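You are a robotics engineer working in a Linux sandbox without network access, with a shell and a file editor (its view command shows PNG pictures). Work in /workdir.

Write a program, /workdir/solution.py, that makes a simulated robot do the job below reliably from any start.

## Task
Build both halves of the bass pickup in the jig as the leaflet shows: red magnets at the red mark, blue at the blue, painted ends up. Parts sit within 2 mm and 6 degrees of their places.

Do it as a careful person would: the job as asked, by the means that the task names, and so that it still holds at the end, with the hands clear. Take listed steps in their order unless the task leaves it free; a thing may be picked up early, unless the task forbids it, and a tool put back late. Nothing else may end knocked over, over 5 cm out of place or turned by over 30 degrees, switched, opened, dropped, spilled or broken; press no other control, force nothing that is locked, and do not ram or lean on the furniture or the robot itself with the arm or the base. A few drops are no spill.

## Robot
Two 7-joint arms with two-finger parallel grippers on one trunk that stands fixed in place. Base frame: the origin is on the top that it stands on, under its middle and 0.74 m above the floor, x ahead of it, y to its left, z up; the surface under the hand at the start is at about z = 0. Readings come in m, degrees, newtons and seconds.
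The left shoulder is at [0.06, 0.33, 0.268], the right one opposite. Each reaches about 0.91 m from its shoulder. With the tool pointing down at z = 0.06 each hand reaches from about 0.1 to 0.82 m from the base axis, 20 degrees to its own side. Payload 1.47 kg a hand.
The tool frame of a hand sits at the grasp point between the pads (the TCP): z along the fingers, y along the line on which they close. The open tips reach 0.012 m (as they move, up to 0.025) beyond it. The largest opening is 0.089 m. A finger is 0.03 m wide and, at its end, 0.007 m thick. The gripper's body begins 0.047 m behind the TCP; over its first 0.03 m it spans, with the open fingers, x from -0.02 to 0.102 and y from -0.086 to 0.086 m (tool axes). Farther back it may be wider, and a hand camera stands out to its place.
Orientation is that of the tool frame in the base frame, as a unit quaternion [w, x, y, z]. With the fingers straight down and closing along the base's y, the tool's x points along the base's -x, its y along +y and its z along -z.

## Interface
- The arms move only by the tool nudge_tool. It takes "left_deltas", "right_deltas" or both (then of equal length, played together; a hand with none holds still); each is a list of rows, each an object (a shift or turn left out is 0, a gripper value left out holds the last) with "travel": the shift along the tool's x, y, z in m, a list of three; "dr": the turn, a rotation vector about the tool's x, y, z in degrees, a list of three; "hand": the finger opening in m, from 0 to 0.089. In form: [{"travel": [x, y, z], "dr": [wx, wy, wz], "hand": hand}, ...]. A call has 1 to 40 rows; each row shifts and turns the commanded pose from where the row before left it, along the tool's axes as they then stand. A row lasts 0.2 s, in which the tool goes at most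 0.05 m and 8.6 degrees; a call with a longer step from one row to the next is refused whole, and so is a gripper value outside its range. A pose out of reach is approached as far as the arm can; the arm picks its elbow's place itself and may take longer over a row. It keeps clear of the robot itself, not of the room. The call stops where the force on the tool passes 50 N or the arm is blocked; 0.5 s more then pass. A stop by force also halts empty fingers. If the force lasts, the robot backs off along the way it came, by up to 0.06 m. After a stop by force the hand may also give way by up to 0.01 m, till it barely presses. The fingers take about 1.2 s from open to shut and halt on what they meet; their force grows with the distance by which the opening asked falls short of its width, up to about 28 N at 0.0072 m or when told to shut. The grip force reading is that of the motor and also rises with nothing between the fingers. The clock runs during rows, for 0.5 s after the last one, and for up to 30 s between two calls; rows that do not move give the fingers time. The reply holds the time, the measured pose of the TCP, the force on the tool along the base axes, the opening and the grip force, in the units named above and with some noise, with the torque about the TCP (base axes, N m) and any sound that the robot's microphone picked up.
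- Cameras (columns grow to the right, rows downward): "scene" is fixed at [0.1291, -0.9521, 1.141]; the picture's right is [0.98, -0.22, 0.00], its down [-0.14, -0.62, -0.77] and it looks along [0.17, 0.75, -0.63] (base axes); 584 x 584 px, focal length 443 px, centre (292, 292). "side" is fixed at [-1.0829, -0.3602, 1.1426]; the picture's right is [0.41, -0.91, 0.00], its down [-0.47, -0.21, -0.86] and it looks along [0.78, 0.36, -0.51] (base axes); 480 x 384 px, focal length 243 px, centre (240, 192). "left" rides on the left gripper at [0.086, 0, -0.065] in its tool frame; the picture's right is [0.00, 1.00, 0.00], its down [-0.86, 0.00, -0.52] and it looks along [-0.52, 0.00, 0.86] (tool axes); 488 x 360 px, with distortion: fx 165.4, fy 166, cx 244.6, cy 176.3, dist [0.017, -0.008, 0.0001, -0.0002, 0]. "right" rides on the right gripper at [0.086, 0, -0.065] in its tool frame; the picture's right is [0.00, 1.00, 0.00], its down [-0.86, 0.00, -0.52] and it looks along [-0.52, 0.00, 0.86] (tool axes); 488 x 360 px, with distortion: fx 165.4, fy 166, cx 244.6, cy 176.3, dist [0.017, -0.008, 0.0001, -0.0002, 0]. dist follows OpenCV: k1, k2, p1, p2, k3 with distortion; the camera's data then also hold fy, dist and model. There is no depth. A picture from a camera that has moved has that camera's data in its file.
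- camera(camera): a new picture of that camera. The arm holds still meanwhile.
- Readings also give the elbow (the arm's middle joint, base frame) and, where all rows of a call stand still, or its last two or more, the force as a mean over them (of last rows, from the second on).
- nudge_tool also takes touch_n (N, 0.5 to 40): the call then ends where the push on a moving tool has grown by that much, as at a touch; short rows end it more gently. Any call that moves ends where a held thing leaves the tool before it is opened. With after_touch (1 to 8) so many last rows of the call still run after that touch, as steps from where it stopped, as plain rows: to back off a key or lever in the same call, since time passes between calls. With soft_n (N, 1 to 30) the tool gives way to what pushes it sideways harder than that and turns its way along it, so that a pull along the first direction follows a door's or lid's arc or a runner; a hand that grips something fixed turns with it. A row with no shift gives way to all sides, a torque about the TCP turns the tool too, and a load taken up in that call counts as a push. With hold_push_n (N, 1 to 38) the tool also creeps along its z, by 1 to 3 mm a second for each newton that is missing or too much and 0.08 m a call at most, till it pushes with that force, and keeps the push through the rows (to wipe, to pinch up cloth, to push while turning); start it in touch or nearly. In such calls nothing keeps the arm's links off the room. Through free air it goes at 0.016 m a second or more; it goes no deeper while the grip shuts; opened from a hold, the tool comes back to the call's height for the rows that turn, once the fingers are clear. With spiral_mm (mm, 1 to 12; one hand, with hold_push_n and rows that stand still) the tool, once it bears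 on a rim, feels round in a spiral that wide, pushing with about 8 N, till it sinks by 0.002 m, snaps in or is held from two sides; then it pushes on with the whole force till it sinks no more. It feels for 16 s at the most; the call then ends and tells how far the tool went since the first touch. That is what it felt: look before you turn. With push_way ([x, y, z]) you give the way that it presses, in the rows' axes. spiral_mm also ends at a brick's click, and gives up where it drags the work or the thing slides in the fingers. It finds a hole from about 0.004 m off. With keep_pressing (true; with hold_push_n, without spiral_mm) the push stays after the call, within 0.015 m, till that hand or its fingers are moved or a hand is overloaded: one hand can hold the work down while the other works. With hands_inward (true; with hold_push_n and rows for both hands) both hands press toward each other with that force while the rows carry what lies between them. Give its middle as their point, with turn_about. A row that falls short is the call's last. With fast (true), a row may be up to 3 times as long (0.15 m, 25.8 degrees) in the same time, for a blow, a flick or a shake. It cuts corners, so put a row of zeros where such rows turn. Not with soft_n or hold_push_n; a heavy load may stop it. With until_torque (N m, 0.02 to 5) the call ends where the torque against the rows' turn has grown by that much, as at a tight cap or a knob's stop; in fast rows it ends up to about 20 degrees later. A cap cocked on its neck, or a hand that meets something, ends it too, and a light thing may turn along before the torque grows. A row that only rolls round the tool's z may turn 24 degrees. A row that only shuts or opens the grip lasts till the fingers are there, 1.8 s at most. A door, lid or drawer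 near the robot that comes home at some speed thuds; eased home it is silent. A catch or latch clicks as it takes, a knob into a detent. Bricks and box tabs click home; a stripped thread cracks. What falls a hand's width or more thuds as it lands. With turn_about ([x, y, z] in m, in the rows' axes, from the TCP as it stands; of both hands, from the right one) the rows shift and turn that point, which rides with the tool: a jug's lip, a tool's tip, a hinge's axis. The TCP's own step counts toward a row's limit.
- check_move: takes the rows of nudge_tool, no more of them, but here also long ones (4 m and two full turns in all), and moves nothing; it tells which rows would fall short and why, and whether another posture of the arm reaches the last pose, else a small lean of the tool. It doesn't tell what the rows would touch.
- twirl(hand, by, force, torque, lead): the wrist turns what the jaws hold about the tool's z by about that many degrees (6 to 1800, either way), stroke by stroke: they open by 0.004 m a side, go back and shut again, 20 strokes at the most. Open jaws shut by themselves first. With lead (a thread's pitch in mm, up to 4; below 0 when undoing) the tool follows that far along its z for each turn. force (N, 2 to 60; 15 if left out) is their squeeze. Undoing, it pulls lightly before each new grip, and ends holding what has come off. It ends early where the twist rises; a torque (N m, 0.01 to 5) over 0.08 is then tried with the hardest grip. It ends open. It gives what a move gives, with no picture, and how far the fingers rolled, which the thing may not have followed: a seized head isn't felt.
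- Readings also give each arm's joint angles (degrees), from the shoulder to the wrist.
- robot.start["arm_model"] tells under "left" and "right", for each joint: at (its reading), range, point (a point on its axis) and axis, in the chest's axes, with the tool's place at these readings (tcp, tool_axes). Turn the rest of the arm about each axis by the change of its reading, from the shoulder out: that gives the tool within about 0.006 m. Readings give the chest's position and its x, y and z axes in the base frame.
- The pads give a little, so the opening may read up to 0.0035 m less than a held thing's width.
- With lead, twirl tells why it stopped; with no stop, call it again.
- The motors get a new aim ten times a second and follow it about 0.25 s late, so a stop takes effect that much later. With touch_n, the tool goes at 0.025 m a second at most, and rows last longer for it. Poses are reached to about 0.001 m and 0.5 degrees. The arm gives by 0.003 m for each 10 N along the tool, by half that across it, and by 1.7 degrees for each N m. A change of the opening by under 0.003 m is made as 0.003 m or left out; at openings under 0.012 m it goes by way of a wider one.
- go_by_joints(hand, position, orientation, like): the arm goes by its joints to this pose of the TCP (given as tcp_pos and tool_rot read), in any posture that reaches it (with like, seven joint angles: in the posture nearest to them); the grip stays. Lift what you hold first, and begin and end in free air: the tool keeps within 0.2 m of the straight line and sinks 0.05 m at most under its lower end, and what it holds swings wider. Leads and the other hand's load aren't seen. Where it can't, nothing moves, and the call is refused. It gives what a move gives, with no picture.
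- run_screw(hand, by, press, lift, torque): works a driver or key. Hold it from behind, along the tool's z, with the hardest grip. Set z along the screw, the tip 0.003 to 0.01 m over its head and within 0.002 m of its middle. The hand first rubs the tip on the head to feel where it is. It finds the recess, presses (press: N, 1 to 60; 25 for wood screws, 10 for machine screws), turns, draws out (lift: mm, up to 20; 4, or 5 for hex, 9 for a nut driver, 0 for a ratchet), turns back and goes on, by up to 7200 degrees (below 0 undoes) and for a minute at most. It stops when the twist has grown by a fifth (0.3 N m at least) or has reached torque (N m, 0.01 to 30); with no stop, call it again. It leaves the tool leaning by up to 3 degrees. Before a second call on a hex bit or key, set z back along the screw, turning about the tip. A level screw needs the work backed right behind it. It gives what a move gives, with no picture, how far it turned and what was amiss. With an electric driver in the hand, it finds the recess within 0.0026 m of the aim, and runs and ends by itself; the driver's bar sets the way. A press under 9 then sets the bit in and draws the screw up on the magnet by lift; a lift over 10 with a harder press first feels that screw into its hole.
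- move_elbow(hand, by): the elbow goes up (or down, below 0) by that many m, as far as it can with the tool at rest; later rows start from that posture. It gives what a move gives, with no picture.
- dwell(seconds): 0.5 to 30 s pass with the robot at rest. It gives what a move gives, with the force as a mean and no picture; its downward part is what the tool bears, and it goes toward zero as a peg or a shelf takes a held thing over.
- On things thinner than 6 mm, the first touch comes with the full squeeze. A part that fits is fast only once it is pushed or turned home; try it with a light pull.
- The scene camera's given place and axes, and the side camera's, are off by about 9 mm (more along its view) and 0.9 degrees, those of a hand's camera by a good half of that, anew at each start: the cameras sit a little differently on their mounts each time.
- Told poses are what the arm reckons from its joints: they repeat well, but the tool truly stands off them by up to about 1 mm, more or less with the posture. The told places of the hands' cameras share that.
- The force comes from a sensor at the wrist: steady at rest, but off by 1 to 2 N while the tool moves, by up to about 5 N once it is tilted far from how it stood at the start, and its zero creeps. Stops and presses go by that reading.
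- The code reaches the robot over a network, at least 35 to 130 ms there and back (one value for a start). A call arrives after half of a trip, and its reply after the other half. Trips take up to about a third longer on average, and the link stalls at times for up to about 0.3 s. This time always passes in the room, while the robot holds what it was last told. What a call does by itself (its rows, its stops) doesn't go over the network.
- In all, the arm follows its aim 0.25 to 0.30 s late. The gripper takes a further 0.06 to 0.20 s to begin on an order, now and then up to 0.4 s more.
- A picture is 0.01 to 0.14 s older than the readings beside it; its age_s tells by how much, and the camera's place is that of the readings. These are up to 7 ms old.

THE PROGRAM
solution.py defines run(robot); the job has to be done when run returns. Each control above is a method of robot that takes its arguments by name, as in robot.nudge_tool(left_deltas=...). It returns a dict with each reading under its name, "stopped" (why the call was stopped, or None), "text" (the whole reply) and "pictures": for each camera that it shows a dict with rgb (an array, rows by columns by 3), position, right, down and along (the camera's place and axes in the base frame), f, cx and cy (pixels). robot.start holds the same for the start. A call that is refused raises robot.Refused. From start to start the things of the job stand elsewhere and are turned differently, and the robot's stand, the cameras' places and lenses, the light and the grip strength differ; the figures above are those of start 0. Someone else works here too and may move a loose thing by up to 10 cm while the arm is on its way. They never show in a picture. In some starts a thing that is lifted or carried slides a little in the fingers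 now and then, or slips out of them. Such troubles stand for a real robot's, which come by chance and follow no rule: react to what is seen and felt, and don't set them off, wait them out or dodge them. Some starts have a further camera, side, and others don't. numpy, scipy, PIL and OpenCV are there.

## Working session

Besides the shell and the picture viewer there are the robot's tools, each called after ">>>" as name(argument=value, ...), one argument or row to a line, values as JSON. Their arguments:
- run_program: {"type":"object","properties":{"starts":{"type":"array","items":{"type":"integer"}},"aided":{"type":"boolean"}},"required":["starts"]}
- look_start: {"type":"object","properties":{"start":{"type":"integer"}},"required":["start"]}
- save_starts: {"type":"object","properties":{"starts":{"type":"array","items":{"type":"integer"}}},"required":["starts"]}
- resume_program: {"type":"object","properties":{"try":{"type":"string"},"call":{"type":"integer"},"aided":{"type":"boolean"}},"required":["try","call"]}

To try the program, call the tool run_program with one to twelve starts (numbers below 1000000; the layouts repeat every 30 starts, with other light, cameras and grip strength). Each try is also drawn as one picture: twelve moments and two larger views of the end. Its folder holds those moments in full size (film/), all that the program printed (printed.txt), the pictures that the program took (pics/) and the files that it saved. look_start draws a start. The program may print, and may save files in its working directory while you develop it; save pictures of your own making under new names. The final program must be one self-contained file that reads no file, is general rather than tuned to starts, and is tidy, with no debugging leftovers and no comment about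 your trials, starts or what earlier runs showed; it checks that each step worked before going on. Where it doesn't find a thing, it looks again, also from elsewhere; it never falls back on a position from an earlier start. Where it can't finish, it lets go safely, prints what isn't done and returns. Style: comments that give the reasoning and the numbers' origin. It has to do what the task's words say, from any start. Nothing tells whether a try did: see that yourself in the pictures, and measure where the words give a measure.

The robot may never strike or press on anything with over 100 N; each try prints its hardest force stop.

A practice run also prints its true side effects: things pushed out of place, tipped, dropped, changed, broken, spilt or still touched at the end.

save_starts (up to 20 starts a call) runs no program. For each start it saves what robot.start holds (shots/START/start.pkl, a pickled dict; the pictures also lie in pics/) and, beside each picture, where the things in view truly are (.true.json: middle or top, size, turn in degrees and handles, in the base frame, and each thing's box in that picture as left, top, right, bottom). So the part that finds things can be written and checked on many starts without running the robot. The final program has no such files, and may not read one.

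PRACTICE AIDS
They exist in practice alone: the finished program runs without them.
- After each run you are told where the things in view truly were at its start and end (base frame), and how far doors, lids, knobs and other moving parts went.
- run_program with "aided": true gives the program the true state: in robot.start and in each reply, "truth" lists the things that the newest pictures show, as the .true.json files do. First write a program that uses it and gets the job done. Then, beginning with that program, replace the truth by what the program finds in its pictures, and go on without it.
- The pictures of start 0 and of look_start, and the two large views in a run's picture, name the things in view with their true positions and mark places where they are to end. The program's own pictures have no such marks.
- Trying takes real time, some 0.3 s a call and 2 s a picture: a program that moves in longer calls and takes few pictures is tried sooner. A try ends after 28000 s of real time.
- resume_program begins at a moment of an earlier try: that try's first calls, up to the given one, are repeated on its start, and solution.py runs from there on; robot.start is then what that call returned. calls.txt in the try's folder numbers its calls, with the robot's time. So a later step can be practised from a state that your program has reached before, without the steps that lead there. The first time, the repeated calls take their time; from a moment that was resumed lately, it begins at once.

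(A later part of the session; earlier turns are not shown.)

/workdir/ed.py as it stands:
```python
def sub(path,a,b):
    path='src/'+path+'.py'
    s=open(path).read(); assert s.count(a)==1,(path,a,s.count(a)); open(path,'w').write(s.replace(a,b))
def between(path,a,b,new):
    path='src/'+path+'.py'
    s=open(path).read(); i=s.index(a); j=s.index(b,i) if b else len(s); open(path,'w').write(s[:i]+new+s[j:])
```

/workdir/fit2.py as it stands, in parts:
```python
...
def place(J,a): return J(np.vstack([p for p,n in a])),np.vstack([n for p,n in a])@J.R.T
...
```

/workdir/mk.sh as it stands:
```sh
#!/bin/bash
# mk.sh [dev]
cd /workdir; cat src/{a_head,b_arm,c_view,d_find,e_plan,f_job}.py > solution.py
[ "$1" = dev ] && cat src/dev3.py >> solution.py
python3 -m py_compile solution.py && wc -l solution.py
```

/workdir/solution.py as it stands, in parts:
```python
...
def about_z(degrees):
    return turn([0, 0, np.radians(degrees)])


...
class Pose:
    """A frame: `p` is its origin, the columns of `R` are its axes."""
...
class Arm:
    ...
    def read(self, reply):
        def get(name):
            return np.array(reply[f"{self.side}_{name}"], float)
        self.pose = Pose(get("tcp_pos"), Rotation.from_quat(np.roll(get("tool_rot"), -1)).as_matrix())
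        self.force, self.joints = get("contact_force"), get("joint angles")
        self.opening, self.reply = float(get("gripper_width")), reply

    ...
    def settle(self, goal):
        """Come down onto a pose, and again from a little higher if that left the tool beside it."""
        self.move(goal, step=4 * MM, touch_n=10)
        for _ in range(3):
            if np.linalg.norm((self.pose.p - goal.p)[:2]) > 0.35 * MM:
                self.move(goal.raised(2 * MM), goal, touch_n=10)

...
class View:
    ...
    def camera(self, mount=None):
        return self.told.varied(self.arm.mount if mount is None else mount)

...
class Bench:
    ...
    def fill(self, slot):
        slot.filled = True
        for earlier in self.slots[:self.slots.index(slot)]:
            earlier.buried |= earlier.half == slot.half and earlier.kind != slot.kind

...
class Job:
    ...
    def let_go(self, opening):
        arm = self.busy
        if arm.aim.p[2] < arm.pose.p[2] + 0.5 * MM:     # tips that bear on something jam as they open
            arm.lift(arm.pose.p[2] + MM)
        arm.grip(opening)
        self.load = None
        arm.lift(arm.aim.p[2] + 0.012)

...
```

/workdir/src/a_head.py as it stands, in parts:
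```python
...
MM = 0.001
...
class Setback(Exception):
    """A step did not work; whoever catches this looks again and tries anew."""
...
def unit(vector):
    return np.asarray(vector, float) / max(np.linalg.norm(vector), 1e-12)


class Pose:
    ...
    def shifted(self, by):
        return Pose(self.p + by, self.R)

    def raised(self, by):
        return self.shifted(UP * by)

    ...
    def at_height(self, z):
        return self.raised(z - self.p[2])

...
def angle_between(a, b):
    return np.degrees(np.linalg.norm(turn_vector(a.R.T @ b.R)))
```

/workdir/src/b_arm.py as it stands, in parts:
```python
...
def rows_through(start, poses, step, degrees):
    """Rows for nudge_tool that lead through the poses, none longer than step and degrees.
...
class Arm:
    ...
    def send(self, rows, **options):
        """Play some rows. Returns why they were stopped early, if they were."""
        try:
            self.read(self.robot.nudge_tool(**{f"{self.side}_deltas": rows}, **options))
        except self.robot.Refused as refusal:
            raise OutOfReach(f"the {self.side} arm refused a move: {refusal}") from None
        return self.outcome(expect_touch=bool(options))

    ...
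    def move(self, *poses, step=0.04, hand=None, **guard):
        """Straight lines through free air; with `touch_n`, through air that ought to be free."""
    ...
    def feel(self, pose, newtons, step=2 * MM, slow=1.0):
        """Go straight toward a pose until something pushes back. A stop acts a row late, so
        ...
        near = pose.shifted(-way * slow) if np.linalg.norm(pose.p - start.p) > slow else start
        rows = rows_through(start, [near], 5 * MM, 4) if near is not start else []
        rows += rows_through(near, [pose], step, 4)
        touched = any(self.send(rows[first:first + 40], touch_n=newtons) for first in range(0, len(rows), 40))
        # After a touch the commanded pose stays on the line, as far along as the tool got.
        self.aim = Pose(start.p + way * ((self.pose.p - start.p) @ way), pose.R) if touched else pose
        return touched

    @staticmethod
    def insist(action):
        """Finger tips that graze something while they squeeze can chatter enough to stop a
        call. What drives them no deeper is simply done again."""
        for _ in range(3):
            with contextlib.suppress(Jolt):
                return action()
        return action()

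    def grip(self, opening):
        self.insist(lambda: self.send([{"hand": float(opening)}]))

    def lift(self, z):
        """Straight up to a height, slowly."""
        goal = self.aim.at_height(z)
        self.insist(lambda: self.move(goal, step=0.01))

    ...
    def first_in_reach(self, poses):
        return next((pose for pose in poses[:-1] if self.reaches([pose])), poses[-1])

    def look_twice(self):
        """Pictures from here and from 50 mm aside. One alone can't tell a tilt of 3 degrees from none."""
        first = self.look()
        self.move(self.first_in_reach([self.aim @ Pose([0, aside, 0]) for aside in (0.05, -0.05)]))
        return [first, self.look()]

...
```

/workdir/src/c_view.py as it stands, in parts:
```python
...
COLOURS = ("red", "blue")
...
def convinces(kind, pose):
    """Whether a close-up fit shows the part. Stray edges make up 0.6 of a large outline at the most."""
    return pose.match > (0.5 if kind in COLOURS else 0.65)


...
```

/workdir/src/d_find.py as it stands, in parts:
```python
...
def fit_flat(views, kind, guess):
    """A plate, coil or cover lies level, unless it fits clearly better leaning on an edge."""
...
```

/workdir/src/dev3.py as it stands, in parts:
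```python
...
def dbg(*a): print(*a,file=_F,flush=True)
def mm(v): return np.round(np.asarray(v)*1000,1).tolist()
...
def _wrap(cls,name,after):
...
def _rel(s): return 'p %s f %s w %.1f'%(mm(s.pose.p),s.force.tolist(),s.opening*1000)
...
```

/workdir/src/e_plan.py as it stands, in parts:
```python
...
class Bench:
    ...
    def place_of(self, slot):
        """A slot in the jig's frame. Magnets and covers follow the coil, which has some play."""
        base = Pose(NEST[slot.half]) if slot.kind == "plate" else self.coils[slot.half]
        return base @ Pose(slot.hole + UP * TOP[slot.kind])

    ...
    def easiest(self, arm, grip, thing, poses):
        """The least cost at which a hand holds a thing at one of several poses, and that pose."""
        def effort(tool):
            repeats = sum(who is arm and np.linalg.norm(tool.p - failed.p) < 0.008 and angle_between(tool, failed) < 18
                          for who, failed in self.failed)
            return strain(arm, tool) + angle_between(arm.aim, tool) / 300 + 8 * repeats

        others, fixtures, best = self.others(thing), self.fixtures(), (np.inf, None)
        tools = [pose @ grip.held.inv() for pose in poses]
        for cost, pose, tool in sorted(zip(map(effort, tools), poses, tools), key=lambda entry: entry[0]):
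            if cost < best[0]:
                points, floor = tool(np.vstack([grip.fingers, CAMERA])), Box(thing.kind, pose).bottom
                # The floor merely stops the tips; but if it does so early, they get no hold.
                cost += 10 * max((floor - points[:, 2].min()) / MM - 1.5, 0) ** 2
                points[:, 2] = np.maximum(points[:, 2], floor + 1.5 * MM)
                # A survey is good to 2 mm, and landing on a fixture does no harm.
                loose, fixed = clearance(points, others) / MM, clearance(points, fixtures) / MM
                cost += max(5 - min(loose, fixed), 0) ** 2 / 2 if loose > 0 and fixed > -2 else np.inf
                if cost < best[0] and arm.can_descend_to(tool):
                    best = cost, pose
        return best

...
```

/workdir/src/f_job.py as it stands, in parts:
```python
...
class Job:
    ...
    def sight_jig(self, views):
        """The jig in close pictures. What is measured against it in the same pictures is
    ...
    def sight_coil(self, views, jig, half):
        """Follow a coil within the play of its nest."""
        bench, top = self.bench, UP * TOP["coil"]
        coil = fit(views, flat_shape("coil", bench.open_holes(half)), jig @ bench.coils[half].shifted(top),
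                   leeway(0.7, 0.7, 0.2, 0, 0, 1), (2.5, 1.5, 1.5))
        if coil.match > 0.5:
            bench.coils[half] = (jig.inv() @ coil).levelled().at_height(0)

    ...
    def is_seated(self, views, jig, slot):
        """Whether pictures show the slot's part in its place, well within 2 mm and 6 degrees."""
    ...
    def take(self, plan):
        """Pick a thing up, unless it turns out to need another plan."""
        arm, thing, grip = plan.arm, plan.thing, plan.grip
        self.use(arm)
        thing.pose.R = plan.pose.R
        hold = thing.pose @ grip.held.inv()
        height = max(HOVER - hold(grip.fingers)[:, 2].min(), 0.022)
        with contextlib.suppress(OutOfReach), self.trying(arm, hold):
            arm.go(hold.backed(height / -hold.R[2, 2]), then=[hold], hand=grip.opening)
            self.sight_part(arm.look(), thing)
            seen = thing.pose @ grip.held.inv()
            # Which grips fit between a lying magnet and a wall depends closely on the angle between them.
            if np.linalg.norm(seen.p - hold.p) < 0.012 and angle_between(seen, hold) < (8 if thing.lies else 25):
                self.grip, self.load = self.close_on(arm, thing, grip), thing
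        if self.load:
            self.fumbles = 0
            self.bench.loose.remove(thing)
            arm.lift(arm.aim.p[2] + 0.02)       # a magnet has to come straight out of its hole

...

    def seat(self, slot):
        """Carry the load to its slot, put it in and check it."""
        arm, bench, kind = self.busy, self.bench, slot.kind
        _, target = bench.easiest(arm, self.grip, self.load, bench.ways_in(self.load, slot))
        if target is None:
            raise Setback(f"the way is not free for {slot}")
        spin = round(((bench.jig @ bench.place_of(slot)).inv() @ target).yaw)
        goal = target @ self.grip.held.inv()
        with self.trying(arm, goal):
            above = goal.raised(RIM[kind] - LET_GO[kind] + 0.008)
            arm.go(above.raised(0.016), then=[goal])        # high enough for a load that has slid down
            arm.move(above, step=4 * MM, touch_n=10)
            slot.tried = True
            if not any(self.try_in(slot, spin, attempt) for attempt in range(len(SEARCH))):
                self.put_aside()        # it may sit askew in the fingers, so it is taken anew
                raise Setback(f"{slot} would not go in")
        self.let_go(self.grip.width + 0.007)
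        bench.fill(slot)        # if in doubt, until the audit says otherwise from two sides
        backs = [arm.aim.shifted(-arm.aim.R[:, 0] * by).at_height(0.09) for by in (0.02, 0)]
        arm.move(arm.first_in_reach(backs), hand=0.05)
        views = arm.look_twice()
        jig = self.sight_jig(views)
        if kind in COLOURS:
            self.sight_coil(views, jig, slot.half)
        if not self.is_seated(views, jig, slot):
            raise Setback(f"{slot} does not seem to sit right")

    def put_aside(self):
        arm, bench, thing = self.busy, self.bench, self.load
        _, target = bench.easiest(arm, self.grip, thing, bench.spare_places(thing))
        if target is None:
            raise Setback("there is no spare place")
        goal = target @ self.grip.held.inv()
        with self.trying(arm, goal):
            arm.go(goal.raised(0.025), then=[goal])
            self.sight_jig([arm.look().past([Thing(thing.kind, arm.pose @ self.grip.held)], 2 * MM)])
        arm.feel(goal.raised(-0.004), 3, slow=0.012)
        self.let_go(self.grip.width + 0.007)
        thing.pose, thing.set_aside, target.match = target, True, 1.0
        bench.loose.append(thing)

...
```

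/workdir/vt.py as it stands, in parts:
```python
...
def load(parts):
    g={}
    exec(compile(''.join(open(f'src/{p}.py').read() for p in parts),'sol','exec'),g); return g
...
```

```bash
cd /workdir && md5sum solution.py v/final_v3.py.txt && ls runs | tail -4 && grep -v "loose [rbc]" runs/054_start91/dbg.txt | grep -v "sweep" | cut -c1-190
```

```text
5c08a7f1793722f5250f92cb11a9f45d  solution.py
5c08a7f1793722f5250f92cb11a9f45d  v/final_v3.py.txt
051_start94
051_start97
052_start91
054_start91
  look #8 calibrate t 264
  look #9 calibrate t 269
  look #10 calibrate t 273
  cal right [-0.3, -6.6, 7.6] [ 0.26  0.7  -0.08] [220.7, -93.2, 18.0] yaw -36.1 tilt 0.0 m 1.00 s 1.00
    POSTURE right [-132.0, 3.0, 0.0, 101.0, 0.0, 75.0, -62.0] [-116.0, 3.0, -16.0, 102.0, 1.0, 75.0, -62.0]
  look #11 calibrate t 295
  look #12 calibrate t 299
  look #13 calibrate t 304
  cal left [0.2, -2.8, -5.9] [-0.34  0.02 -0.35] [219.9, -92.6, 18.0] yaw -36.3 tilt 0.0 m 0.98 s 1.00
  look #14 audit t 307
  look #15 audit t 308
    jig [220.2, -93.0, 17.9] yaw -36.4 tilt 0.2 m 0.99 s 1.00
    seated a plate at the red mark True off [-0.4, 0.5, 0.1] yaw 0.0 tilt 2.4 m 0.99 s 1.00 TRUE d [-1.0, -0.1, 0.2] yaw -36.0 tilt 0
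  done audit
  loose plate [184.1, 174.7, 16.1] yaw 90.0 tilt 0.0 m 0.87 s 0.99
  done recover
PLAN a plate at the blue mark  left plate cost 4.6 drawback 3.8 [184.1, 174.7, 16.1] yaw -90.0 tilt 0.0 real 369
  look #16 take t 328
    part [181.3, 173.0, 10.0] yaw -90.2 tilt 0.0 m 0.85 s 1.00 TRUE d [-0.7, -7.0, 0.0] yaw -90.0 tilt 0
    feel True short [0.2, -0.1, -3.0] p [181.2, 181.4, 37.3] f [-0.1, 0.1, 1.0] w 35.6
    grip p [181.2, 181.4, 37.4] f [0.1, -0.1, 0.4] w 0.0
    grip p [181.1, 181.4, 37.3] f [0.2, 0.0, -0.1] w 36.0
  !! close_on the fingers did not get hold of a plate
  !! take the fingers did not get hold of a plate
    POSTURE left [-132.0, 3.0, 0.0, 101.0, 0.0, 75.0, -62.0] [-113.0, 3.0, -19.0, 101.0, 1.0, 76.0, -62.0]
  look #25 audit t 370
  look #26 audit t 371
    jig [220.4, -92.8, 18.0] yaw -36.0 tilt 0.2 m 1.00 s 1.00
    seated a plate at the red mark True off [-0.2, 0.2, 0.4] yaw -0.1 tilt 1.1 m 1.00 s 1.00 TRUE d [-1.1, -0.2, 0.5] yaw -36.0 tilt 0
  done audit
  loose plate [180.2, 179.6, 10.1] yaw 89.2 tilt 0.0 m 0.97 s 1.00
  done recover
PLAN a plate at the blue mark ASIDE right plate cost 6.9 drawback 5.8 [180.2, 179.6, 10.1] yaw 89.2 tilt 0.0 m 0.97 s 1.00 real 494
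  look #27 take t 394
    part [180.6, 180.2, 10.1] yaw 89.2 tilt 0.0 m 0.97 s 1.00 TRUE d [-0.4, 0.2, 0.1] yaw -91.0 tilt 0
    feel False short [0.3, 0.3, -0.1] p [171.0, 180.1, 31.2] f [0.3, 0.2, 0.0] w 66.0
    grip p [170.9, 181.3, 33.5] f [0.1, 1.3, 3.2] w 55.4
    held [14.8, 0.0, 17.8] yaw -90.0 tilt 15.0
  done take
  look #28 put_aside t 405
    jig [221.2, -92.9, 18.4] yaw -36.4 tilt 0.5 m 0.81 s 1.00
    STOP stopped in row 9 (right hand): the force on the tool passed its limit at 50 N (the readings are from after the stop); the commanded pose is now the measured one t 407.6
    feel True short [-1.0, -0.2, -6.2] p [271.8, -98.2, 43.3] f [-0.9, 0.0, 0.4] w 55.4
    grip p [271.7, -98.2, 44.0] f [-0.7, 0.3, -0.1] w 63.4
  done put_aside
PLAN a plate at the blue mark  right plate cost 4.4 drawback 3.8 [277.3, -91.0, 20.0] yaw -36.0 tilt 0.0 real 550
  look #29 take t 415
    part [275.8, -89.0, 20.2] yaw -36.0 tilt 0.0 m 1.00 s 1.00 TRUE d [-2.2, 1.0, 0.2] yaw -36.0 tilt 0
    feel False short [-0.4, 1.1, -1.1] p [283.8, -93.5, 45.6] f [-1.0, 0.3, 3.2] w 36.0
    grip p [283.8, -92.9, 45.9] f [-0.4, 1.1, 5.0] w 26.1
    held [15.3, 0.0, 22.3] yaw 180.0 tilt 15.0
  done take
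  look #30 try_in t 425
    load [15.3, -0.1, 22.3] yaw 179.9 tilt 14.6 m 0.92 blind TRUE d [-2.1, 1.5, 1.2] yaw -37.0 tilt 0
    jig [220.4, -93.3, 18.0] yaw -36.2 tilt 0.1 m 1.00 s 0.73
    settle miss [-0.0, 0.2, 0.4] 0.09
    feel True short [-0.5, 0.2, -3.6] p [247.0, -139.5, 48.5] f [-0.3, 0.1, 1.1] w 26.1
    TRY plate 0 True
    grip p [247.6, -140.5, 49.3] f [-0.4, -0.1, 0.2] w 33.3
  look #31 seat t 435
  look #32 seat t 436
    jig [221.0, -92.9, 17.5] yaw -36.3 tilt 0.1 m 0.99 s 0.69
    seated a plate at the blue mark False off [2.2, -0.1, 2.4] yaw -0.4 tilt 5.8 m 0.96 s 1.00 TRUE d [-0.0, 0.2, -1.1] yaw -37.0 tilt 5
  !! seat a plate at the blue mark does not seem to sit right
    POSTURE right [-48.0, 3.0, 0.0, 123.0, 4.0, 68.0, -167.0] [-36.0, 3.0, -11.0, 123.0, 5.0, 68.0, -167.0]
    POSTURE right [-132.0, 3.0, 0.0, 101.0, 0.0, 75.0, -62.0] [-118.0, 4.0, -14.0, 101.0, 1.0, 76.0, -63.0]
    POSTURE left [30.0, -2.0, 0.0, 129.0, 8.0, 66.0, -154.0] [20.0, -2.0, 10.0, 129.0, 8.0, 66.0, -155.0]
  look #41 audit t 472
  look #42 audit t 473
    jig [219.6, -92.4, 17.7] yaw -36.4 tilt 0.1 m 1.00 s 1.00
    seated a plate at the red mark True off [-0.2, 0.3, 0.1] yaw -0.1 tilt 1.6 m 0.98 s 1.00 TRUE d [-1.5, 0.4, -0.2] yaw -36.0 tilt 0
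  look #43 audit t 476
  look #44 audit t 478
    jig [219.8, -92.6, 18.3] yaw -36.3 tilt 0.1 m 1.00 s 1.00
    seated a plate at the blue mark False off [2.1, -0.2, 2.6] yaw -0.5 tilt 5.7 m 0.99 s 1.00 TRUE d [-1.3, 0.5, -0.1] yaw -37.0 tilt 5
  look #45 audit t 482
  look #46 audit t 483
    jig [220.0, -93.1, 17.9] yaw -36.3 tilt 0.4 m 1.00 s 1.00
    seated a plate at the blue mark False off [2.0, -0.6, 3.8] yaw 1.3 tilt 1.9 m 0.93 s 1.00 TRUE d [-1.5, -0.2, 0.4] yaw -37.0 tilt 5
  done audit
  loose plate [241.4, -135.5, 21.2] yaw 143.5 tilt 5.8 m 1.00 s 0.67
  done recover
  look #55 audit t 531
  look #56 audit t 532
    jig [220.7, -92.8, 17.6] yaw -36.3 tilt 0.1 m 1.00 s 1.00
    seated a plate at the red mark True off [-0.1, 0.3, -0.4] yaw -0.1 tilt 1.9 m 0.88 s 1.00 TRUE d [-0.3, -0.1, -0.9] yaw -36.0 tilt 0
  look #57 audit t 535
  look #58 audit t 536
    jig [220.6, -93.0, 17.4] yaw -36.1 tilt 0.3 m 0.99 s 1.00
    seated a plate at the blue mark False off [2.3, 0.1, 2.0] yaw -0.7 tilt 6.4 m 0.91 s 1.00 TRUE d [-0.1, 0.3, -1.7] yaw -37.0 tilt 5
  look #59 audit t 544
  look #60 audit t 546
    jig [220.6, -93.2, 17.5] yaw -36.1 tilt 0.2 m 1.00 s 1.00
    seated a plate at the blue mark False off [2.7, -0.5, 3.6] yaw 2.5 tilt 1.7 m 0.83 s 1.00 TRUE d [-0.2, -0.6, -0.1] yaw -37.0 tilt 5
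  done audit
  loose plate [197.5, -43.1, 5.2] yaw 143.7 tilt 0.0 m 0.67 s 0.68
  done recover
    POSTURE left [66.0, -0.0, 0.0, 139.0, 0.0, 42.0, -101.0] [51.0, -0.0, 15.0, 139.0, -0.0, 42.0, -100.0]
  look #69 audit t 598
  look #70 audit t 599
    jig [219.9, -92.4, 17.9] yaw -36.3 tilt 0.1 m 0.99 s 1.00
    seated a plate at the red mark True off [-0.1, 0.4, -0.3] yaw -0.2 tilt 2.6 m 0.99 s 1.00 TRUE d [-1.2, 0.3, -0.4] yaw -36.0 tilt 0
  look #71 audit t 602
  look #72 audit t 603
    jig [220.2, -92.7, 18.1] yaw -36.3 tilt 0.1 m 1.00 s 1.00
    seated a plate at the blue mark False off [2.2, -0.1, 2.4] yaw -0.6 tilt 5.9 m 0.99 s 1.00 TRUE d [-0.7, 0.5, -0.6] yaw -37.0 tilt 5
  look #73 audit t 607
  look #74 audit t 608
    jig [220.1, -92.8, 18.0] yaw -36.4 tilt 0.3 m 1.00 s 1.00
    seated a plate at the blue mark False off [2.1, -0.7, 4.0] yaw 1.5 tilt 1.6 m 0.97 s 1.00 TRUE d [-1.5, -0.1, 0.8] yaw -37.0 tilt 5
  done audit
  loose plate [241.8, -135.8, 22.1] yaw 143.3 tilt 5.7 m 0.96 s 1.00
  done recover
PLAN a plate at the blue mark  left plate cost 4.3 drawback 3.8 [241.8, -135.8, 22.1] yaw 143.3 tilt 5.7 m 0.96 s 1.00 real 903
  look #75 take t 624
    part [242.3, -136.7, 20.1] yaw 144.0 tilt 0.0 m 0.88 s 1.00 TRUE d [0.3, -0.7, -2.9] yaw -37.0 tilt 5
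    feel False short [0.1, 0.4, -0.8] p [249.3, -142.3, 45.1] f [0.2, 0.6, 1.3] w 35.6
    grip p [250.0, -141.8, 45.6] f [0.7, 2.2, 3.0] w 31.7
    grip p [250.0, -141.8, 45.6] f [0.2, 0.1, -0.1] w 37.3
  !! close_on the fingers did not get hold of a plate
  !! take the fingers did not get hold of a plate
    POSTURE left [-132.0, 3.0, 0.0, 101.0, 0.0, 75.0, -62.0] [-115.0, 3.0, -17.0, 101.0, 1.0, 76.0, -62.0]
END real 960
```

```bash
cd /workdir && python3 - <<'E'
from ed import *
sub('e_plan','''                points[:, 2] = np.maximum(points[:, 2], floor + 1.5 * MM)
                # A survey is good to 2 mm, and landing on a fixture does no harm.
''','''                # A survey is good to about 2 mm, in height too, and landing on a fixture does no harm.
                points[:, 2] = np.maximum(points[:, 2], floor + 2.5 * MM)
''')
sub('b_arm','''    @staticmethod
    def insist(''','''    def rub(self, shift, newtons):
        """Slide along what the tips touch, pressing on it all the way."""
        self.send(rows_through(self.aim, [self.aim.shifted(shift)], 0.5 * MM, 4), hold_push_n=newtons)
        self.aim = self.pose

    @staticmethod
    def insist(''')
sub('f_job','''            # Which grips fit between a lying magnet and a wall depends closely on the angle between them.
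            if np.linalg.norm(seen.p - hold.p) < 0.012 and angle_between(seen, hold) < (8 if thing.lies else 25):
''','''            # Which grips fit beside a wall depends closely on the height, and on a lying magnet's angle to it.
            near = np.linalg.norm(seen.p - hold.p) < 0.012 and abs(seen.p - hold.p)[2] < 0.004
            if near and angle_between(seen, hold) < (8 if thing.lies else 25):
''')
between('f_job','''        backs = [arm.aim.shifted(-arm.aim.R[:, 0] * by)''','''    def put_aside(self):''','''        views, jig = self.inspect(slot)
        if kind == "plate" and not self.is_seated(views, jig, slot):
            self.rub_in(views, jig @ bench.place_of(slot), goal)
            views, jig = self.inspect(slot)
        if not self.is_seated(views, jig, slot):
            raise Setback(f"{slot} does not seem to sit right")

''')
sub('f_job','''    def seat(self, slot):
''','''    def inspect(self, slot):
        """Two pictures of a part that the hand has just left, and the jig as they show it."""
        arm = self.busy
        backs = [arm.aim.shifted(-arm.aim.R[:, 0] * by).at_height(0.09) for by in (0.02, 0)]
        arm.move(arm.first_in_reach(backs), hand=0.05)
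        views = arm.look_twice()
        jig = self.sight_jig(views)
        if slot.kind in COLOURS:
            self.sight_coil(views, jig, slot.half)
        return views, jig

    def rub_in(self, views, place, tool):
        """A plate that rests on a bracket is drawn into its nest by the shut finger tips. It drops
        as it meets the bracket opposite, so they may go 2 mm too far and slide on."""
        arm, plate = self.busy, fit_flat(views, "plate", place.raised(2 * MM))
        way = (place.p - plate.p) * [1, 1, 0]
        if not convinces("plate", plate) or np.linalg.norm(way) > 0.008:
            raise Setback("a plate has missed its nest")
        arm.grip(0)
        arm.move(tool.shifted(-way).raised(0.015))
        arm.feel(tool.shifted(-way), 3, step=MM)
        arm.rub(way + unit(way) * 2 * MM, 4)
        arm.lift(tool.p[2] + 0.015)

    def seat(self, slot):
''')
E
cat ed.py; sed -n '/def seat/,/def put_aside/p' src/f_job.py; grep -n -A16 "^def rows_through" src/b_arm.py; grep -n -B1 -A3 "^def unit" src/a_head.py; grep -n " 42[0-9].[0-9] s\| 43[0-9].[0-9] s" runs/054_start91/calls.txt; head -3 runs/054_start91/calls.txt
```

```text
def sub(path,a,b):
    path='src/'+path+'.py'
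    s=open(path).read(); assert s.count(a)==1,(path,a,s.count(a)); open(path,'w').write(s.replace(a,b))
def between(path,a,b,new):
    path='src/'+path+'.py'
    s=open(path).read(); i=s.index(a); j=s.index(b,i) if b else len(s); open(path,'w').write(s[:i]+new+s[j:])
    def seat(self, slot):
        """Carry the load to its slot, put it in and check it."""
        arm, bench, kind = self.busy, self.bench, slot.kind
        _, target = bench.easiest(arm, self.grip, self.load, bench.ways_in(self.load, slot))
        if target is None:
            raise Setback(f"the way is not free for {slot}")
        spin = round(((bench.jig @ bench.place_of(slot)).inv() @ target).yaw)
        goal = target @ self.grip.held.inv()
        with self.trying(arm, goal):
            above = goal.raised(RIM[kind] - LET_GO[kind] + 0.008)
            arm.go(above.raised(0.016), then=[goal])        # high enough for a load that has slid down
            arm.move(above, step=4 * MM, touch_n=10)
            slot.tried = True
            if not any(self.try_in(slot, spin, attempt) for attempt in range(len(SEARCH))):
                self.put_aside()        # it may sit askew in the fingers, so it is taken anew
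                raise Setback(f"{slot} would not go in")
        self.let_go(self.grip.width + 0.007)
        bench.fill(slot)        # if in doubt, until the audit says otherwise from two sides
        views, jig = self.inspect(slot)
        if kind == "plate" and not self.is_seated(views, jig, slot):
            self.rub_in(views, jig @ bench.place_of(slot), goal)
            views, jig = self.inspect(slot)
        if not self.is_seated(views, jig, slot):
            raise Setback(f"{slot} does not seem to sit right")

    def put_aside(self):
69:def rows_through(start, poses, step, degrees):
70-    """Rows for nudge_tool that lead through the poses, none longer than step and degrees.
71-    The robot plays rows to 0.1 mm only, so each row makes up for the rounding of the last."""
72-    rows, before, reached = [], np.zeros(3), start
73-    for pose in poses:
74-        shift, spin = pose.p - start.p, turn_vector(start.R.T @ pose.R)
75-        if np.linalg.norm(before) > MM and unit(shift) @ unit(before) < 0.5:
76-            rows.append({})     # the arm lags by a row and would cut the corner
77-        count = int(np.ceil(max(np.linalg.norm(shift) / step,
78-                                np.degrees(np.linalg.norm(spin)) / degrees, 1e-9)))
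79-        for t in np.arange(1, count + 1) / count:
80-            gap = reached.inv() @ Pose(start.p + shift * t, start.R @ turn(spin * t))
81-            travel, dr = gap.p.round(4), np.degrees(turn_vector(gap.R)).round(1)
82-            rows.append({"travel": travel.tolist(), "dr": dr.tolist()})
83-            reached = reached.varied(np.r_[travel, np.radians(dr)])
84-        start, before = pose, shift
85-    return rows
75-
76:def unit(vector):
77-    return np.asarray(vector, float) / max(np.linalg.norm(vector), 1e-12)
78-
79-
374:374 420.9 s nudge_tool
375:375 421.0 s check_move
376:376 422.0 s nudge_tool
377:377 423.0 s go_by_joints
378:378 423.1 s check_move
379:379 423.9 s nudge_tool
380:380 425.4 s nudge_tool
381:381 425.5 s camera
382:382 426.5 s nudge_tool
383:383 427.7 s nudge_tool
384:384 428.9 s nudge_tool
385:385 431.0 s nudge_tool
386:386 431.8 s nudge_tool
387:387 433.0 s nudge_tool
388:388 434.0 s nudge_tool
389:389 434.0 s check_move
390:390 435.3 s nudge_tool
391:391 435.4 s camera
392:392 435.5 s check_move
393:393 436.4 s nudge_tool
394:394 436.5 s camera
395:395 436.7 s check_move
396:396 437.4 s nudge_tool
397:397 439.9 s go_by_joints
398:398 439.9 s check_move
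1 5.0 s go_by_joints
2 5.1 s check_move
3 5.9 s nudge_tool
```

```bash
cd /workdir && cat > src/probe_rub.py <<'E'

_wrap(Arm,'rub',lambda s,r,w,n:dbg('    rub',mm(w),_rel(s),s.reply['stopped']))
def run(robot):
    st=pickle.load(open('/workdir/shots/91/start.pkl','rb'))
    new=dict(robot.start)
    for k in('arm_model','chest position','chest axes'): new[k]=st[k]
    new['pictures']={s:robot.camera(camera=s)['pictures'][s] for s in('left','right')}
    class R:
        start=new
        def __getattr__(s,n): return getattr(robot,n)
    J=Job(R()); B=J.bench; arm=J.busy=J.arms[1]
    arm.eye=np.array([.086,0,-.065]); arm.calibrated=True
    arm.mount=np.r_[np.array([-0.3,-6.6,7.6])*MM,np.radians([.26,.7,-.08])]
    B.jig=Pose([.2204,-.0933,.018],about_z(-36.2)); B.fill(B.slots[0]); slot=B.slots[1]
    dx,dy,spin=OFFSET
    goal=Pose(np.array([.2470,-.1395,.0474])+B.jig.R@[(dx-2.2)*MM,dy*MM,0],about_z(spin)@arm.pose.R)
    arm.settle(goal.raised(.005)); arm.feel(goal.raised(-.0025),7,step=MM); J.let_go(.033); B.fill(slot)
    views,jig=J.inspect(slot)
    if not J.is_seated(views,jig,slot):
        J.rub_in(views,jig@B.place_of(slot),goal)
        views,jig=J.inspect(slot); J.is_seated(views,jig,slot)
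    _F.flush(); print(''.join(l[:170]+'\n' for l in open('dbg.txt').read().split('\n') if 'seated' in l or 'rub' in l or 'STOP' in l or 'feel' in l))
E
cat > mkrub.sh <<'E'
./mk.sh dev >/dev/null; echo "OFFSET=($1)" >> solution.py; cat src/probe_rub.py >> solution.py
E
sh mkrub.sh "2.4,0,0"
```

```text
(no output)
```

>>> resume_program(
  try="054_start91",
  call=381,
  aided=true,
)

```text
start 91: the program ran to its end; ended at 450 s after 27 calls; force stops 1, the hardest at 50 N; side effects: none; picture: runs/055_start91/film.png
truly, at the start (base frame, m): pickup jig middle [0.221, -0.093, 0.012], turned -36.0 degrees; brass base plate middle [0.209, 0.18, 0.017], turned -87.0 degrees; wound coil middle [0.272, 0.154, 0.016], turned -90.0 degrees; pickup cover middle [0.248, 0.296, 0.007], turned 132.0 degrees; north pole magnet middle [0.19, -0.27, 0.004], turned -82.0 degrees; north pole magnet middle [0.234, -0.284, 0.022], turned -90.0 degrees; north pole magnet middle [0.286, -0.316, 0.022], turned -90.0 degrees; north pole magnet middle [0.315, -0.307, 0.01], turned -3.0 degrees; brass base plate middle [0.209, 0.09, 0.017], turned -92.0 degrees; wound coil middle [0.343, 0.164, 0.016], turned 10.0 degrees; pickup cover middle [0.337, 0.09, 0.015], turned -96.0 degrees; south pole magnet middle [0.286, -0.252, 0.022], turned -90.0 degrees; south pole magnet middle [0.314, -0.256, 0.01], turned 72.0 degrees; south pole magnet middle [0.234, -0.316, 0.022], turned -90.0 degrees; south pole magnet middle [0.234, -0.348, 0.022], turned -90.0 degrees; pickup leaflet middle [0.497, -0.086, 0.133], turned -89.0 degrees
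truly, at the end (base frame, m): pickup jig middle [0.221, -0.093, 0.012], turned -36.0 degrees; brass base plate middle [0.24, -0.134, 0.019], turned -36.0 degrees; wound coil middle [0.272, 0.154, 0.016], turned -90.0 degrees; pickup cover middle [0.248, 0.296, 0.007], turned 132.0 degrees; north pole magnet middle [0.19, -0.27, 0.004], turned -82.0 degrees; north pole magnet middle [0.234, -0.284, 0.022], turned -90.0 degrees; north pole magnet middle [0.286, -0.316, 0.022], turned -90.0 degrees; north pole magnet middle [0.315, -0.307, 0.01], turned -3.0 degrees; brass base plate middle [0.202, -0.051, 0.019], turned -36.0 degrees; wound coil middle [0.343, 0.164, 0.016], turned 10.0 degrees; pickup cover middle [0.337, 0.09, 0.015], turned -96.0 degrees; south pole magnet middle [0.286, -0.252, 0.022], turned -90.0 degrees; south pole magnet middle [0.314, -0.256, 0.01], turned 72.0 degrees; south pole magnet middle [0.234, -0.316, 0.022], turned -90.0 degrees; south pole magnet middle [0.234, -0.348, 0.022], turned -90.0 degrees; pickup leaflet middle [0.497, -0.086, 0.133], turned -89.0 degrees
    feel True short [-0.9, 0.2, -5.6] p [246.8, -139.1, 50.5] f [-0.9, -0.1, 0.3] w 26.1
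    seated a plate at the blue mark False off [2.3, -0.3, 2.4] yaw -1.1 tilt 5.7 m 0.97 s 1.00 TRUE d [0.1, -0.0, -0.8] yaw -37.0 tilt 5
    feel True short [-0.5, 0.0, -2.5] p [248.7, -141.1, 49.9] f [0.5, -0.2, 1.0] w 0.0
    rub [-3.1, 3.0, -0.0] p [247.0, -139.1, 47.1] f [-1.2, -1.8, 6.6] w 0.0 None
    seated a plate at the blue mark True off [0.3, 0.3, -0.2] yaw 0.3 tilt 0.9 m 0.98 s 1.00 TRUE d [0.6, -0.4, -0.9] yaw -36.0 tilt 0
```

```bash
cd /workdir && cp v/final_v3.py.txt solution.py
```

```text
(no output)
```

```bash
cd /workdir && sh mkrub.sh "-2.8,0,0"
```

```text
(no output)
```

>>> resume_program(
  try="054_start91",
  call=381,
  aided=true,
)

```text
start 91: the program ran to its end; ended at 448 s after 26 calls; force stops 0; side effects: none; picture: runs/056_start91/film.png
truly, at the start (base frame, m): pickup jig middle [0.221, -0.093, 0.012], turned -36.0 degrees; brass base plate middle [0.209, 0.18, 0.017], turned -87.0 degrees; wound coil middle [0.272, 0.154, 0.016], turned -90.0 degrees; pickup cover middle [0.248, 0.296, 0.007], turned 132.0 degrees; north pole magnet middle [0.19, -0.27, 0.004], turned -82.0 degrees; north pole magnet middle [0.234, -0.284, 0.022], turned -90.0 degrees; north pole magnet middle [0.286, -0.316, 0.022], turned -90.0 degrees; north pole magnet middle [0.315, -0.307, 0.01], turned -3.0 degrees; brass base plate middle [0.209, 0.09, 0.017], turned -92.0 degrees; wound coil middle [0.343, 0.164, 0.016], turned 10.0 degrees; pickup cover middle [0.337, 0.09, 0.015], turned -96.0 degrees; south pole magnet middle [0.286, -0.252, 0.022], turned -90.0 degrees; south pole magnet middle [0.314, -0.256, 0.01], turned 72.0 degrees; south pole magnet middle [0.234, -0.316, 0.022], turned -90.0 degrees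; south pole magnet middle [0.234, -0.348, 0.022], turned -90.0 degrees; pickup leaflet middle [0.497, -0.086, 0.133], turned -89.0 degrees
truly, at the end (base frame, m): pickup jig middle [0.221, -0.093, 0.012], turned -36.0 degrees; brass base plate middle [0.237, -0.131, 0.022], turned -37.0 degrees; wound coil middle [0.272, 0.154, 0.016], turned -90.0 degrees; pickup cover middle [0.248, 0.296, 0.007], turned 132.0 degrees; north pole magnet middle [0.19, -0.27, 0.004], turned -82.0 degrees; north pole magnet middle [0.234, -0.284, 0.022], turned -90.0 degrees; north pole magnet middle [0.286, -0.316, 0.022], turned -90.0 degrees; north pole magnet middle [0.315, -0.307, 0.01], turned -3.0 degrees; brass base plate middle [0.202, -0.051, 0.019], turned -36.0 degrees; wound coil middle [0.343, 0.164, 0.016], turned 10.0 degrees; pickup cover middle [0.337, 0.09, 0.015], turned -96.0 degrees; south pole magnet middle [0.286, -0.252, 0.022], turned -90.0 degrees; south pole magnet middle [0.314, -0.256, 0.01], turned 72.0 degrees; south pole magnet middle [0.234, -0.316, 0.022], turned -90.0 degrees; south pole magnet middle [0.234, -0.348, 0.022], turned -90.0 degrees; pickup leaflet middle [0.497, -0.086, 0.133], turned -89.0 degrees
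    feel True short [-1.2, 0.3, -4.0] p [243.2, -136.4, 49.1] f [-0.1, 0.1, 0.8] w 26.1
    seated a plate at the blue mark False off [-2.9, 0.0, 2.5] yaw -0.0 tilt 2.9 m 0.87 s 1.00 TRUE d [-0.3, -0.6, -0.9] yaw -36.0 tilt 5
    feel True short [-0.7, 0.2, -2.6] p [243.6, -136.8, 50.1] f [-0.4, 0.1, 0.7] w 0.0
    rub [-2.0, 1.7, -0.0] p [243.0, -135.1, 49.9] f [0.9, -2.8, 6.4] w 0.0 None
    seated a plate at the blue mark False off [-0.1, 0.5, 2.1] yaw -0.8 tilt 5.5 m 0.88 s 1.00 TRUE d [3.4, -2.8, -1.2] yaw -37.0 tilt 6
```

```bash
cd /workdir && sh mkrub.sh "0,2.4,0"
```

```text
(no output)
```

>>> resume_program(
  try="054_start91",
  call=381,
  aided=true,
)

```text
start 91: the program ran to its end; ended at 449 s after 27 calls; force stops 0; side effects: none; picture: runs/057_start91/film.png
truly, at the start (base frame, m): pickup jig middle [0.221, -0.093, 0.012], turned -36.0 degrees; brass base plate middle [0.209, 0.18, 0.017], turned -87.0 degrees; wound coil middle [0.272, 0.154, 0.016], turned -90.0 degrees; pickup cover middle [0.248, 0.296, 0.007], turned 132.0 degrees; north pole magnet middle [0.19, -0.27, 0.004], turned -82.0 degrees; north pole magnet middle [0.234, -0.284, 0.022], turned -90.0 degrees; north pole magnet middle [0.286, -0.316, 0.022], turned -90.0 degrees; north pole magnet middle [0.315, -0.307, 0.01], turned -3.0 degrees; brass base plate middle [0.209, 0.09, 0.017], turned -92.0 degrees; wound coil middle [0.343, 0.164, 0.016], turned 10.0 degrees; pickup cover middle [0.337, 0.09, 0.015], turned -96.0 degrees; south pole magnet middle [0.286, -0.252, 0.022], turned -90.0 degrees; south pole magnet middle [0.314, -0.256, 0.01], turned 72.0 degrees; south pole magnet middle [0.234, -0.316, 0.022], turned -90.0 degrees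; south pole magnet middle [0.234, -0.348, 0.022], turned -90.0 degrees; pickup leaflet middle [0.497, -0.086, 0.133], turned -89.0 degrees
truly, at the end (base frame, m): pickup jig middle [0.221, -0.093, 0.012], turned -36.0 degrees; brass base plate middle [0.241, -0.135, 0.019], turned -36.0 degrees; wound coil middle [0.272, 0.154, 0.016], turned -90.0 degrees; pickup cover middle [0.248, 0.296, 0.007], turned 132.0 degrees; north pole magnet middle [0.19, -0.27, 0.004], turned -82.0 degrees; north pole magnet middle [0.234, -0.284, 0.022], turned -90.0 degrees; north pole magnet middle [0.286, -0.316, 0.022], turned -90.0 degrees; north pole magnet middle [0.315, -0.307, 0.01], turned -3.0 degrees; brass base plate middle [0.202, -0.051, 0.019], turned -36.0 degrees; wound coil middle [0.343, 0.164, 0.016], turned 10.0 degrees; pickup cover middle [0.337, 0.09, 0.015], turned -96.0 degrees; south pole magnet middle [0.286, -0.252, 0.022], turned -90.0 degrees; south pole magnet middle [0.314, -0.256, 0.01], turned 72.0 degrees; south pole magnet middle [0.234, -0.316, 0.022], turned -90.0 degrees; south pole magnet middle [0.234, -0.348, 0.022], turned -90.0 degrees; pickup leaflet middle [0.497, -0.086, 0.133], turned -89.0 degrees
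    feel True short [-1.1, 0.5, -6.2] p [246.5, -135.5, 51.2] f [-0.3, -0.2, 0.6] w 26.1
    seated a plate at the blue mark False off [0.6, 2.3, 1.5] yaw -0.1 tilt 9.4 m 0.99 s 1.00 TRUE d [0.3, -0.7, -1.9] yaw -37.0 tilt 12
    feel True short [-1.3, 0.2, -3.8] p [247.7, -134.0, 51.4] f [0.2, 0.1, 0.1] w 0.0
    rub [-1.3, -4.2, -0.0] p [247.8, -138.0, 47.0] f [-2.3, 0.1, 5.8] w 0.0 None
    seated a plate at the blue mark True off [0.6, -0.2, 0.1] yaw 0.3 tilt 1.2 m 0.97 s 1.00 TRUE d [-0.4, 0.1, -0.2] yaw -36.0 tilt 0
```

```bash
cd /workdir && sh mkrub.sh "2,-1.8,3"
```

```text
(no output)
```

>>> resume_program(
  try="054_start91",
  call=381,
  aided=true,
)

```text
start 91: the program ran to its end; ended at 437 s after 16 calls; force stops 0; side effects: none; picture: runs/058_start91/film.png
truly, at the start (base frame, m): pickup jig middle [0.221, -0.093, 0.012], turned -36.0 degrees; brass base plate middle [0.209, 0.18, 0.017], turned -87.0 degrees; wound coil middle [0.272, 0.154, 0.016], turned -90.0 degrees; pickup cover middle [0.248, 0.296, 0.007], turned 132.0 degrees; north pole magnet middle [0.19, -0.27, 0.004], turned -82.0 degrees; north pole magnet middle [0.234, -0.284, 0.022], turned -90.0 degrees; north pole magnet middle [0.286, -0.316, 0.022], turned -90.0 degrees; north pole magnet middle [0.315, -0.307, 0.01], turned -3.0 degrees; brass base plate middle [0.209, 0.09, 0.017], turned -92.0 degrees; wound coil middle [0.343, 0.164, 0.016], turned 10.0 degrees; pickup cover middle [0.337, 0.09, 0.015], turned -96.0 degrees; south pole magnet middle [0.286, -0.252, 0.022], turned -90.0 degrees; south pole magnet middle [0.314, -0.256, 0.01], turned 72.0 degrees; south pole magnet middle [0.234, -0.316, 0.022], turned -90.0 degrees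; south pole magnet middle [0.234, -0.348, 0.022], turned -90.0 degrees; pickup leaflet middle [0.497, -0.086, 0.133], turned -89.0 degrees
truly, at the end (base frame, m): pickup jig middle [0.221, -0.093, 0.012], turned -36.0 degrees; brass base plate middle [0.24, -0.134, 0.019], turned -36.0 degrees; wound coil middle [0.272, 0.154, 0.016], turned -90.0 degrees; pickup cover middle [0.248, 0.296, 0.007], turned 132.0 degrees; north pole magnet middle [0.19, -0.27, 0.004], turned -82.0 degrees; north pole magnet middle [0.234, -0.284, 0.022], turned -90.0 degrees; north pole magnet middle [0.286, -0.316, 0.022], turned -90.0 degrees; north pole magnet middle [0.315, -0.307, 0.01], turned -3.0 degrees; brass base plate middle [0.202, -0.051, 0.019], turned -36.0 degrees; wound coil middle [0.343, 0.164, 0.016], turned 10.0 degrees; pickup cover middle [0.337, 0.09, 0.015], turned -96.0 degrees; south pole magnet middle [0.286, -0.252, 0.022], turned -90.0 degrees; south pole magnet middle [0.314, -0.256, 0.01], turned 72.0 degrees; south pole magnet middle [0.234, -0.316, 0.022], turned -90.0 degrees; south pole magnet middle [0.234, -0.348, 0.022], turned -90.0 degrees; pickup leaflet middle [0.497, -0.086, 0.133], turned -89.0 degrees
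    feel True short [-1.8, 0.3, -6.1] p [246.1, -140.7, 51.3] f [-0.3, -0.1, 0.8] w 26.1
    seated a plate at the blue mark True off [-0.1, -0.4, 0.3] yaw -0.0 tilt 0.4 m 0.97 s 1.00 TRUE d [-0.1, -0.5, 0.1] yaw -36.0 tilt 0
```

```bash
cd /workdir && cp v/final_v3.py.txt solution.py
```

```text
(no output)
```

```bash
cd /workdir; ls; cat mk.sh mkrub.sh; wc -l src/*.py; md5sum solution.py v/final_v3.py.txt
```

```text
__pycache__
base.py
e1.py
e2.py
e3.py
e4.py
e5.py
e6.py
e7.py
ed.py
endpics.py
ex1.py
ex10.py
ex11.py
ex12.py
ex13.py
ex14.py
ex2.py
ex3.py
ex4.py
ex5.py
ex6.py
ex7.py
ex8.py
ex9.py
fit1.py
fit2.pkl
fit2.py
grid.py
kin_test.py
lg.sh
lib0.py
mk.sh
mkrub.sh
pics
runs
shots
solution.py
src
src_bak_0120
src_bak_0300
src_bak_0630
src_bak_v1
src_bak_v2
src_bak_v3
start0
t1.py
t10.py
t11.py
t12.py
t13.py
t2.py
t20.py
t21.py
t22.py
t23.py
t24.py
t25.py
t26.py
t27.py
t28.py
t29.py
t3.py
t30.py
t31.py
t32.py
t33.py
t4.py
t40.py
t41.py
t42.py
t43.py
t44.py
t45.py
t5.py
t50.py
t51.py
t52.py
t53.py
t5b.py
t6.py
t7.py
t8.py
t9.py
v
vt.py
vt2.py
vt3.py
#!/bin/bash
# mk.sh [dev]
cd /workdir; cat src/{a_head,b_arm,c_view,d_find,e_plan,f_job}.py > solution.py
[ "$1" = dev ] && cat src/dev3.py >> solution.py
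python3 -m py_compile solution.py && wc -l solution.py
./mk.sh dev >/dev/null; echo "OFFSET=($1)" >> solution.py; cat src/probe_rub.py >> solution.py
   128 src/a_head.py
   258 src/b_arm.py
   318 src/c_view.py
   363 src/d_find.py
    14 src/dev.py
    48 src/dev2.py
    84 src/dev3.py
    41 src/dev4.py
   312 src/e_plan.py
   502 src/f_job.py
    24 src/probe81.py
    20 src/probe81b.py
    24 src/probe91.py
    22 src/probe_rub.py
  2158 total
5c08a7f1793722f5250f92cb11a9f45d  solution.py
5c08a7f1793722f5250f92cb11a9f45d  v/final_v3.py.txt
```

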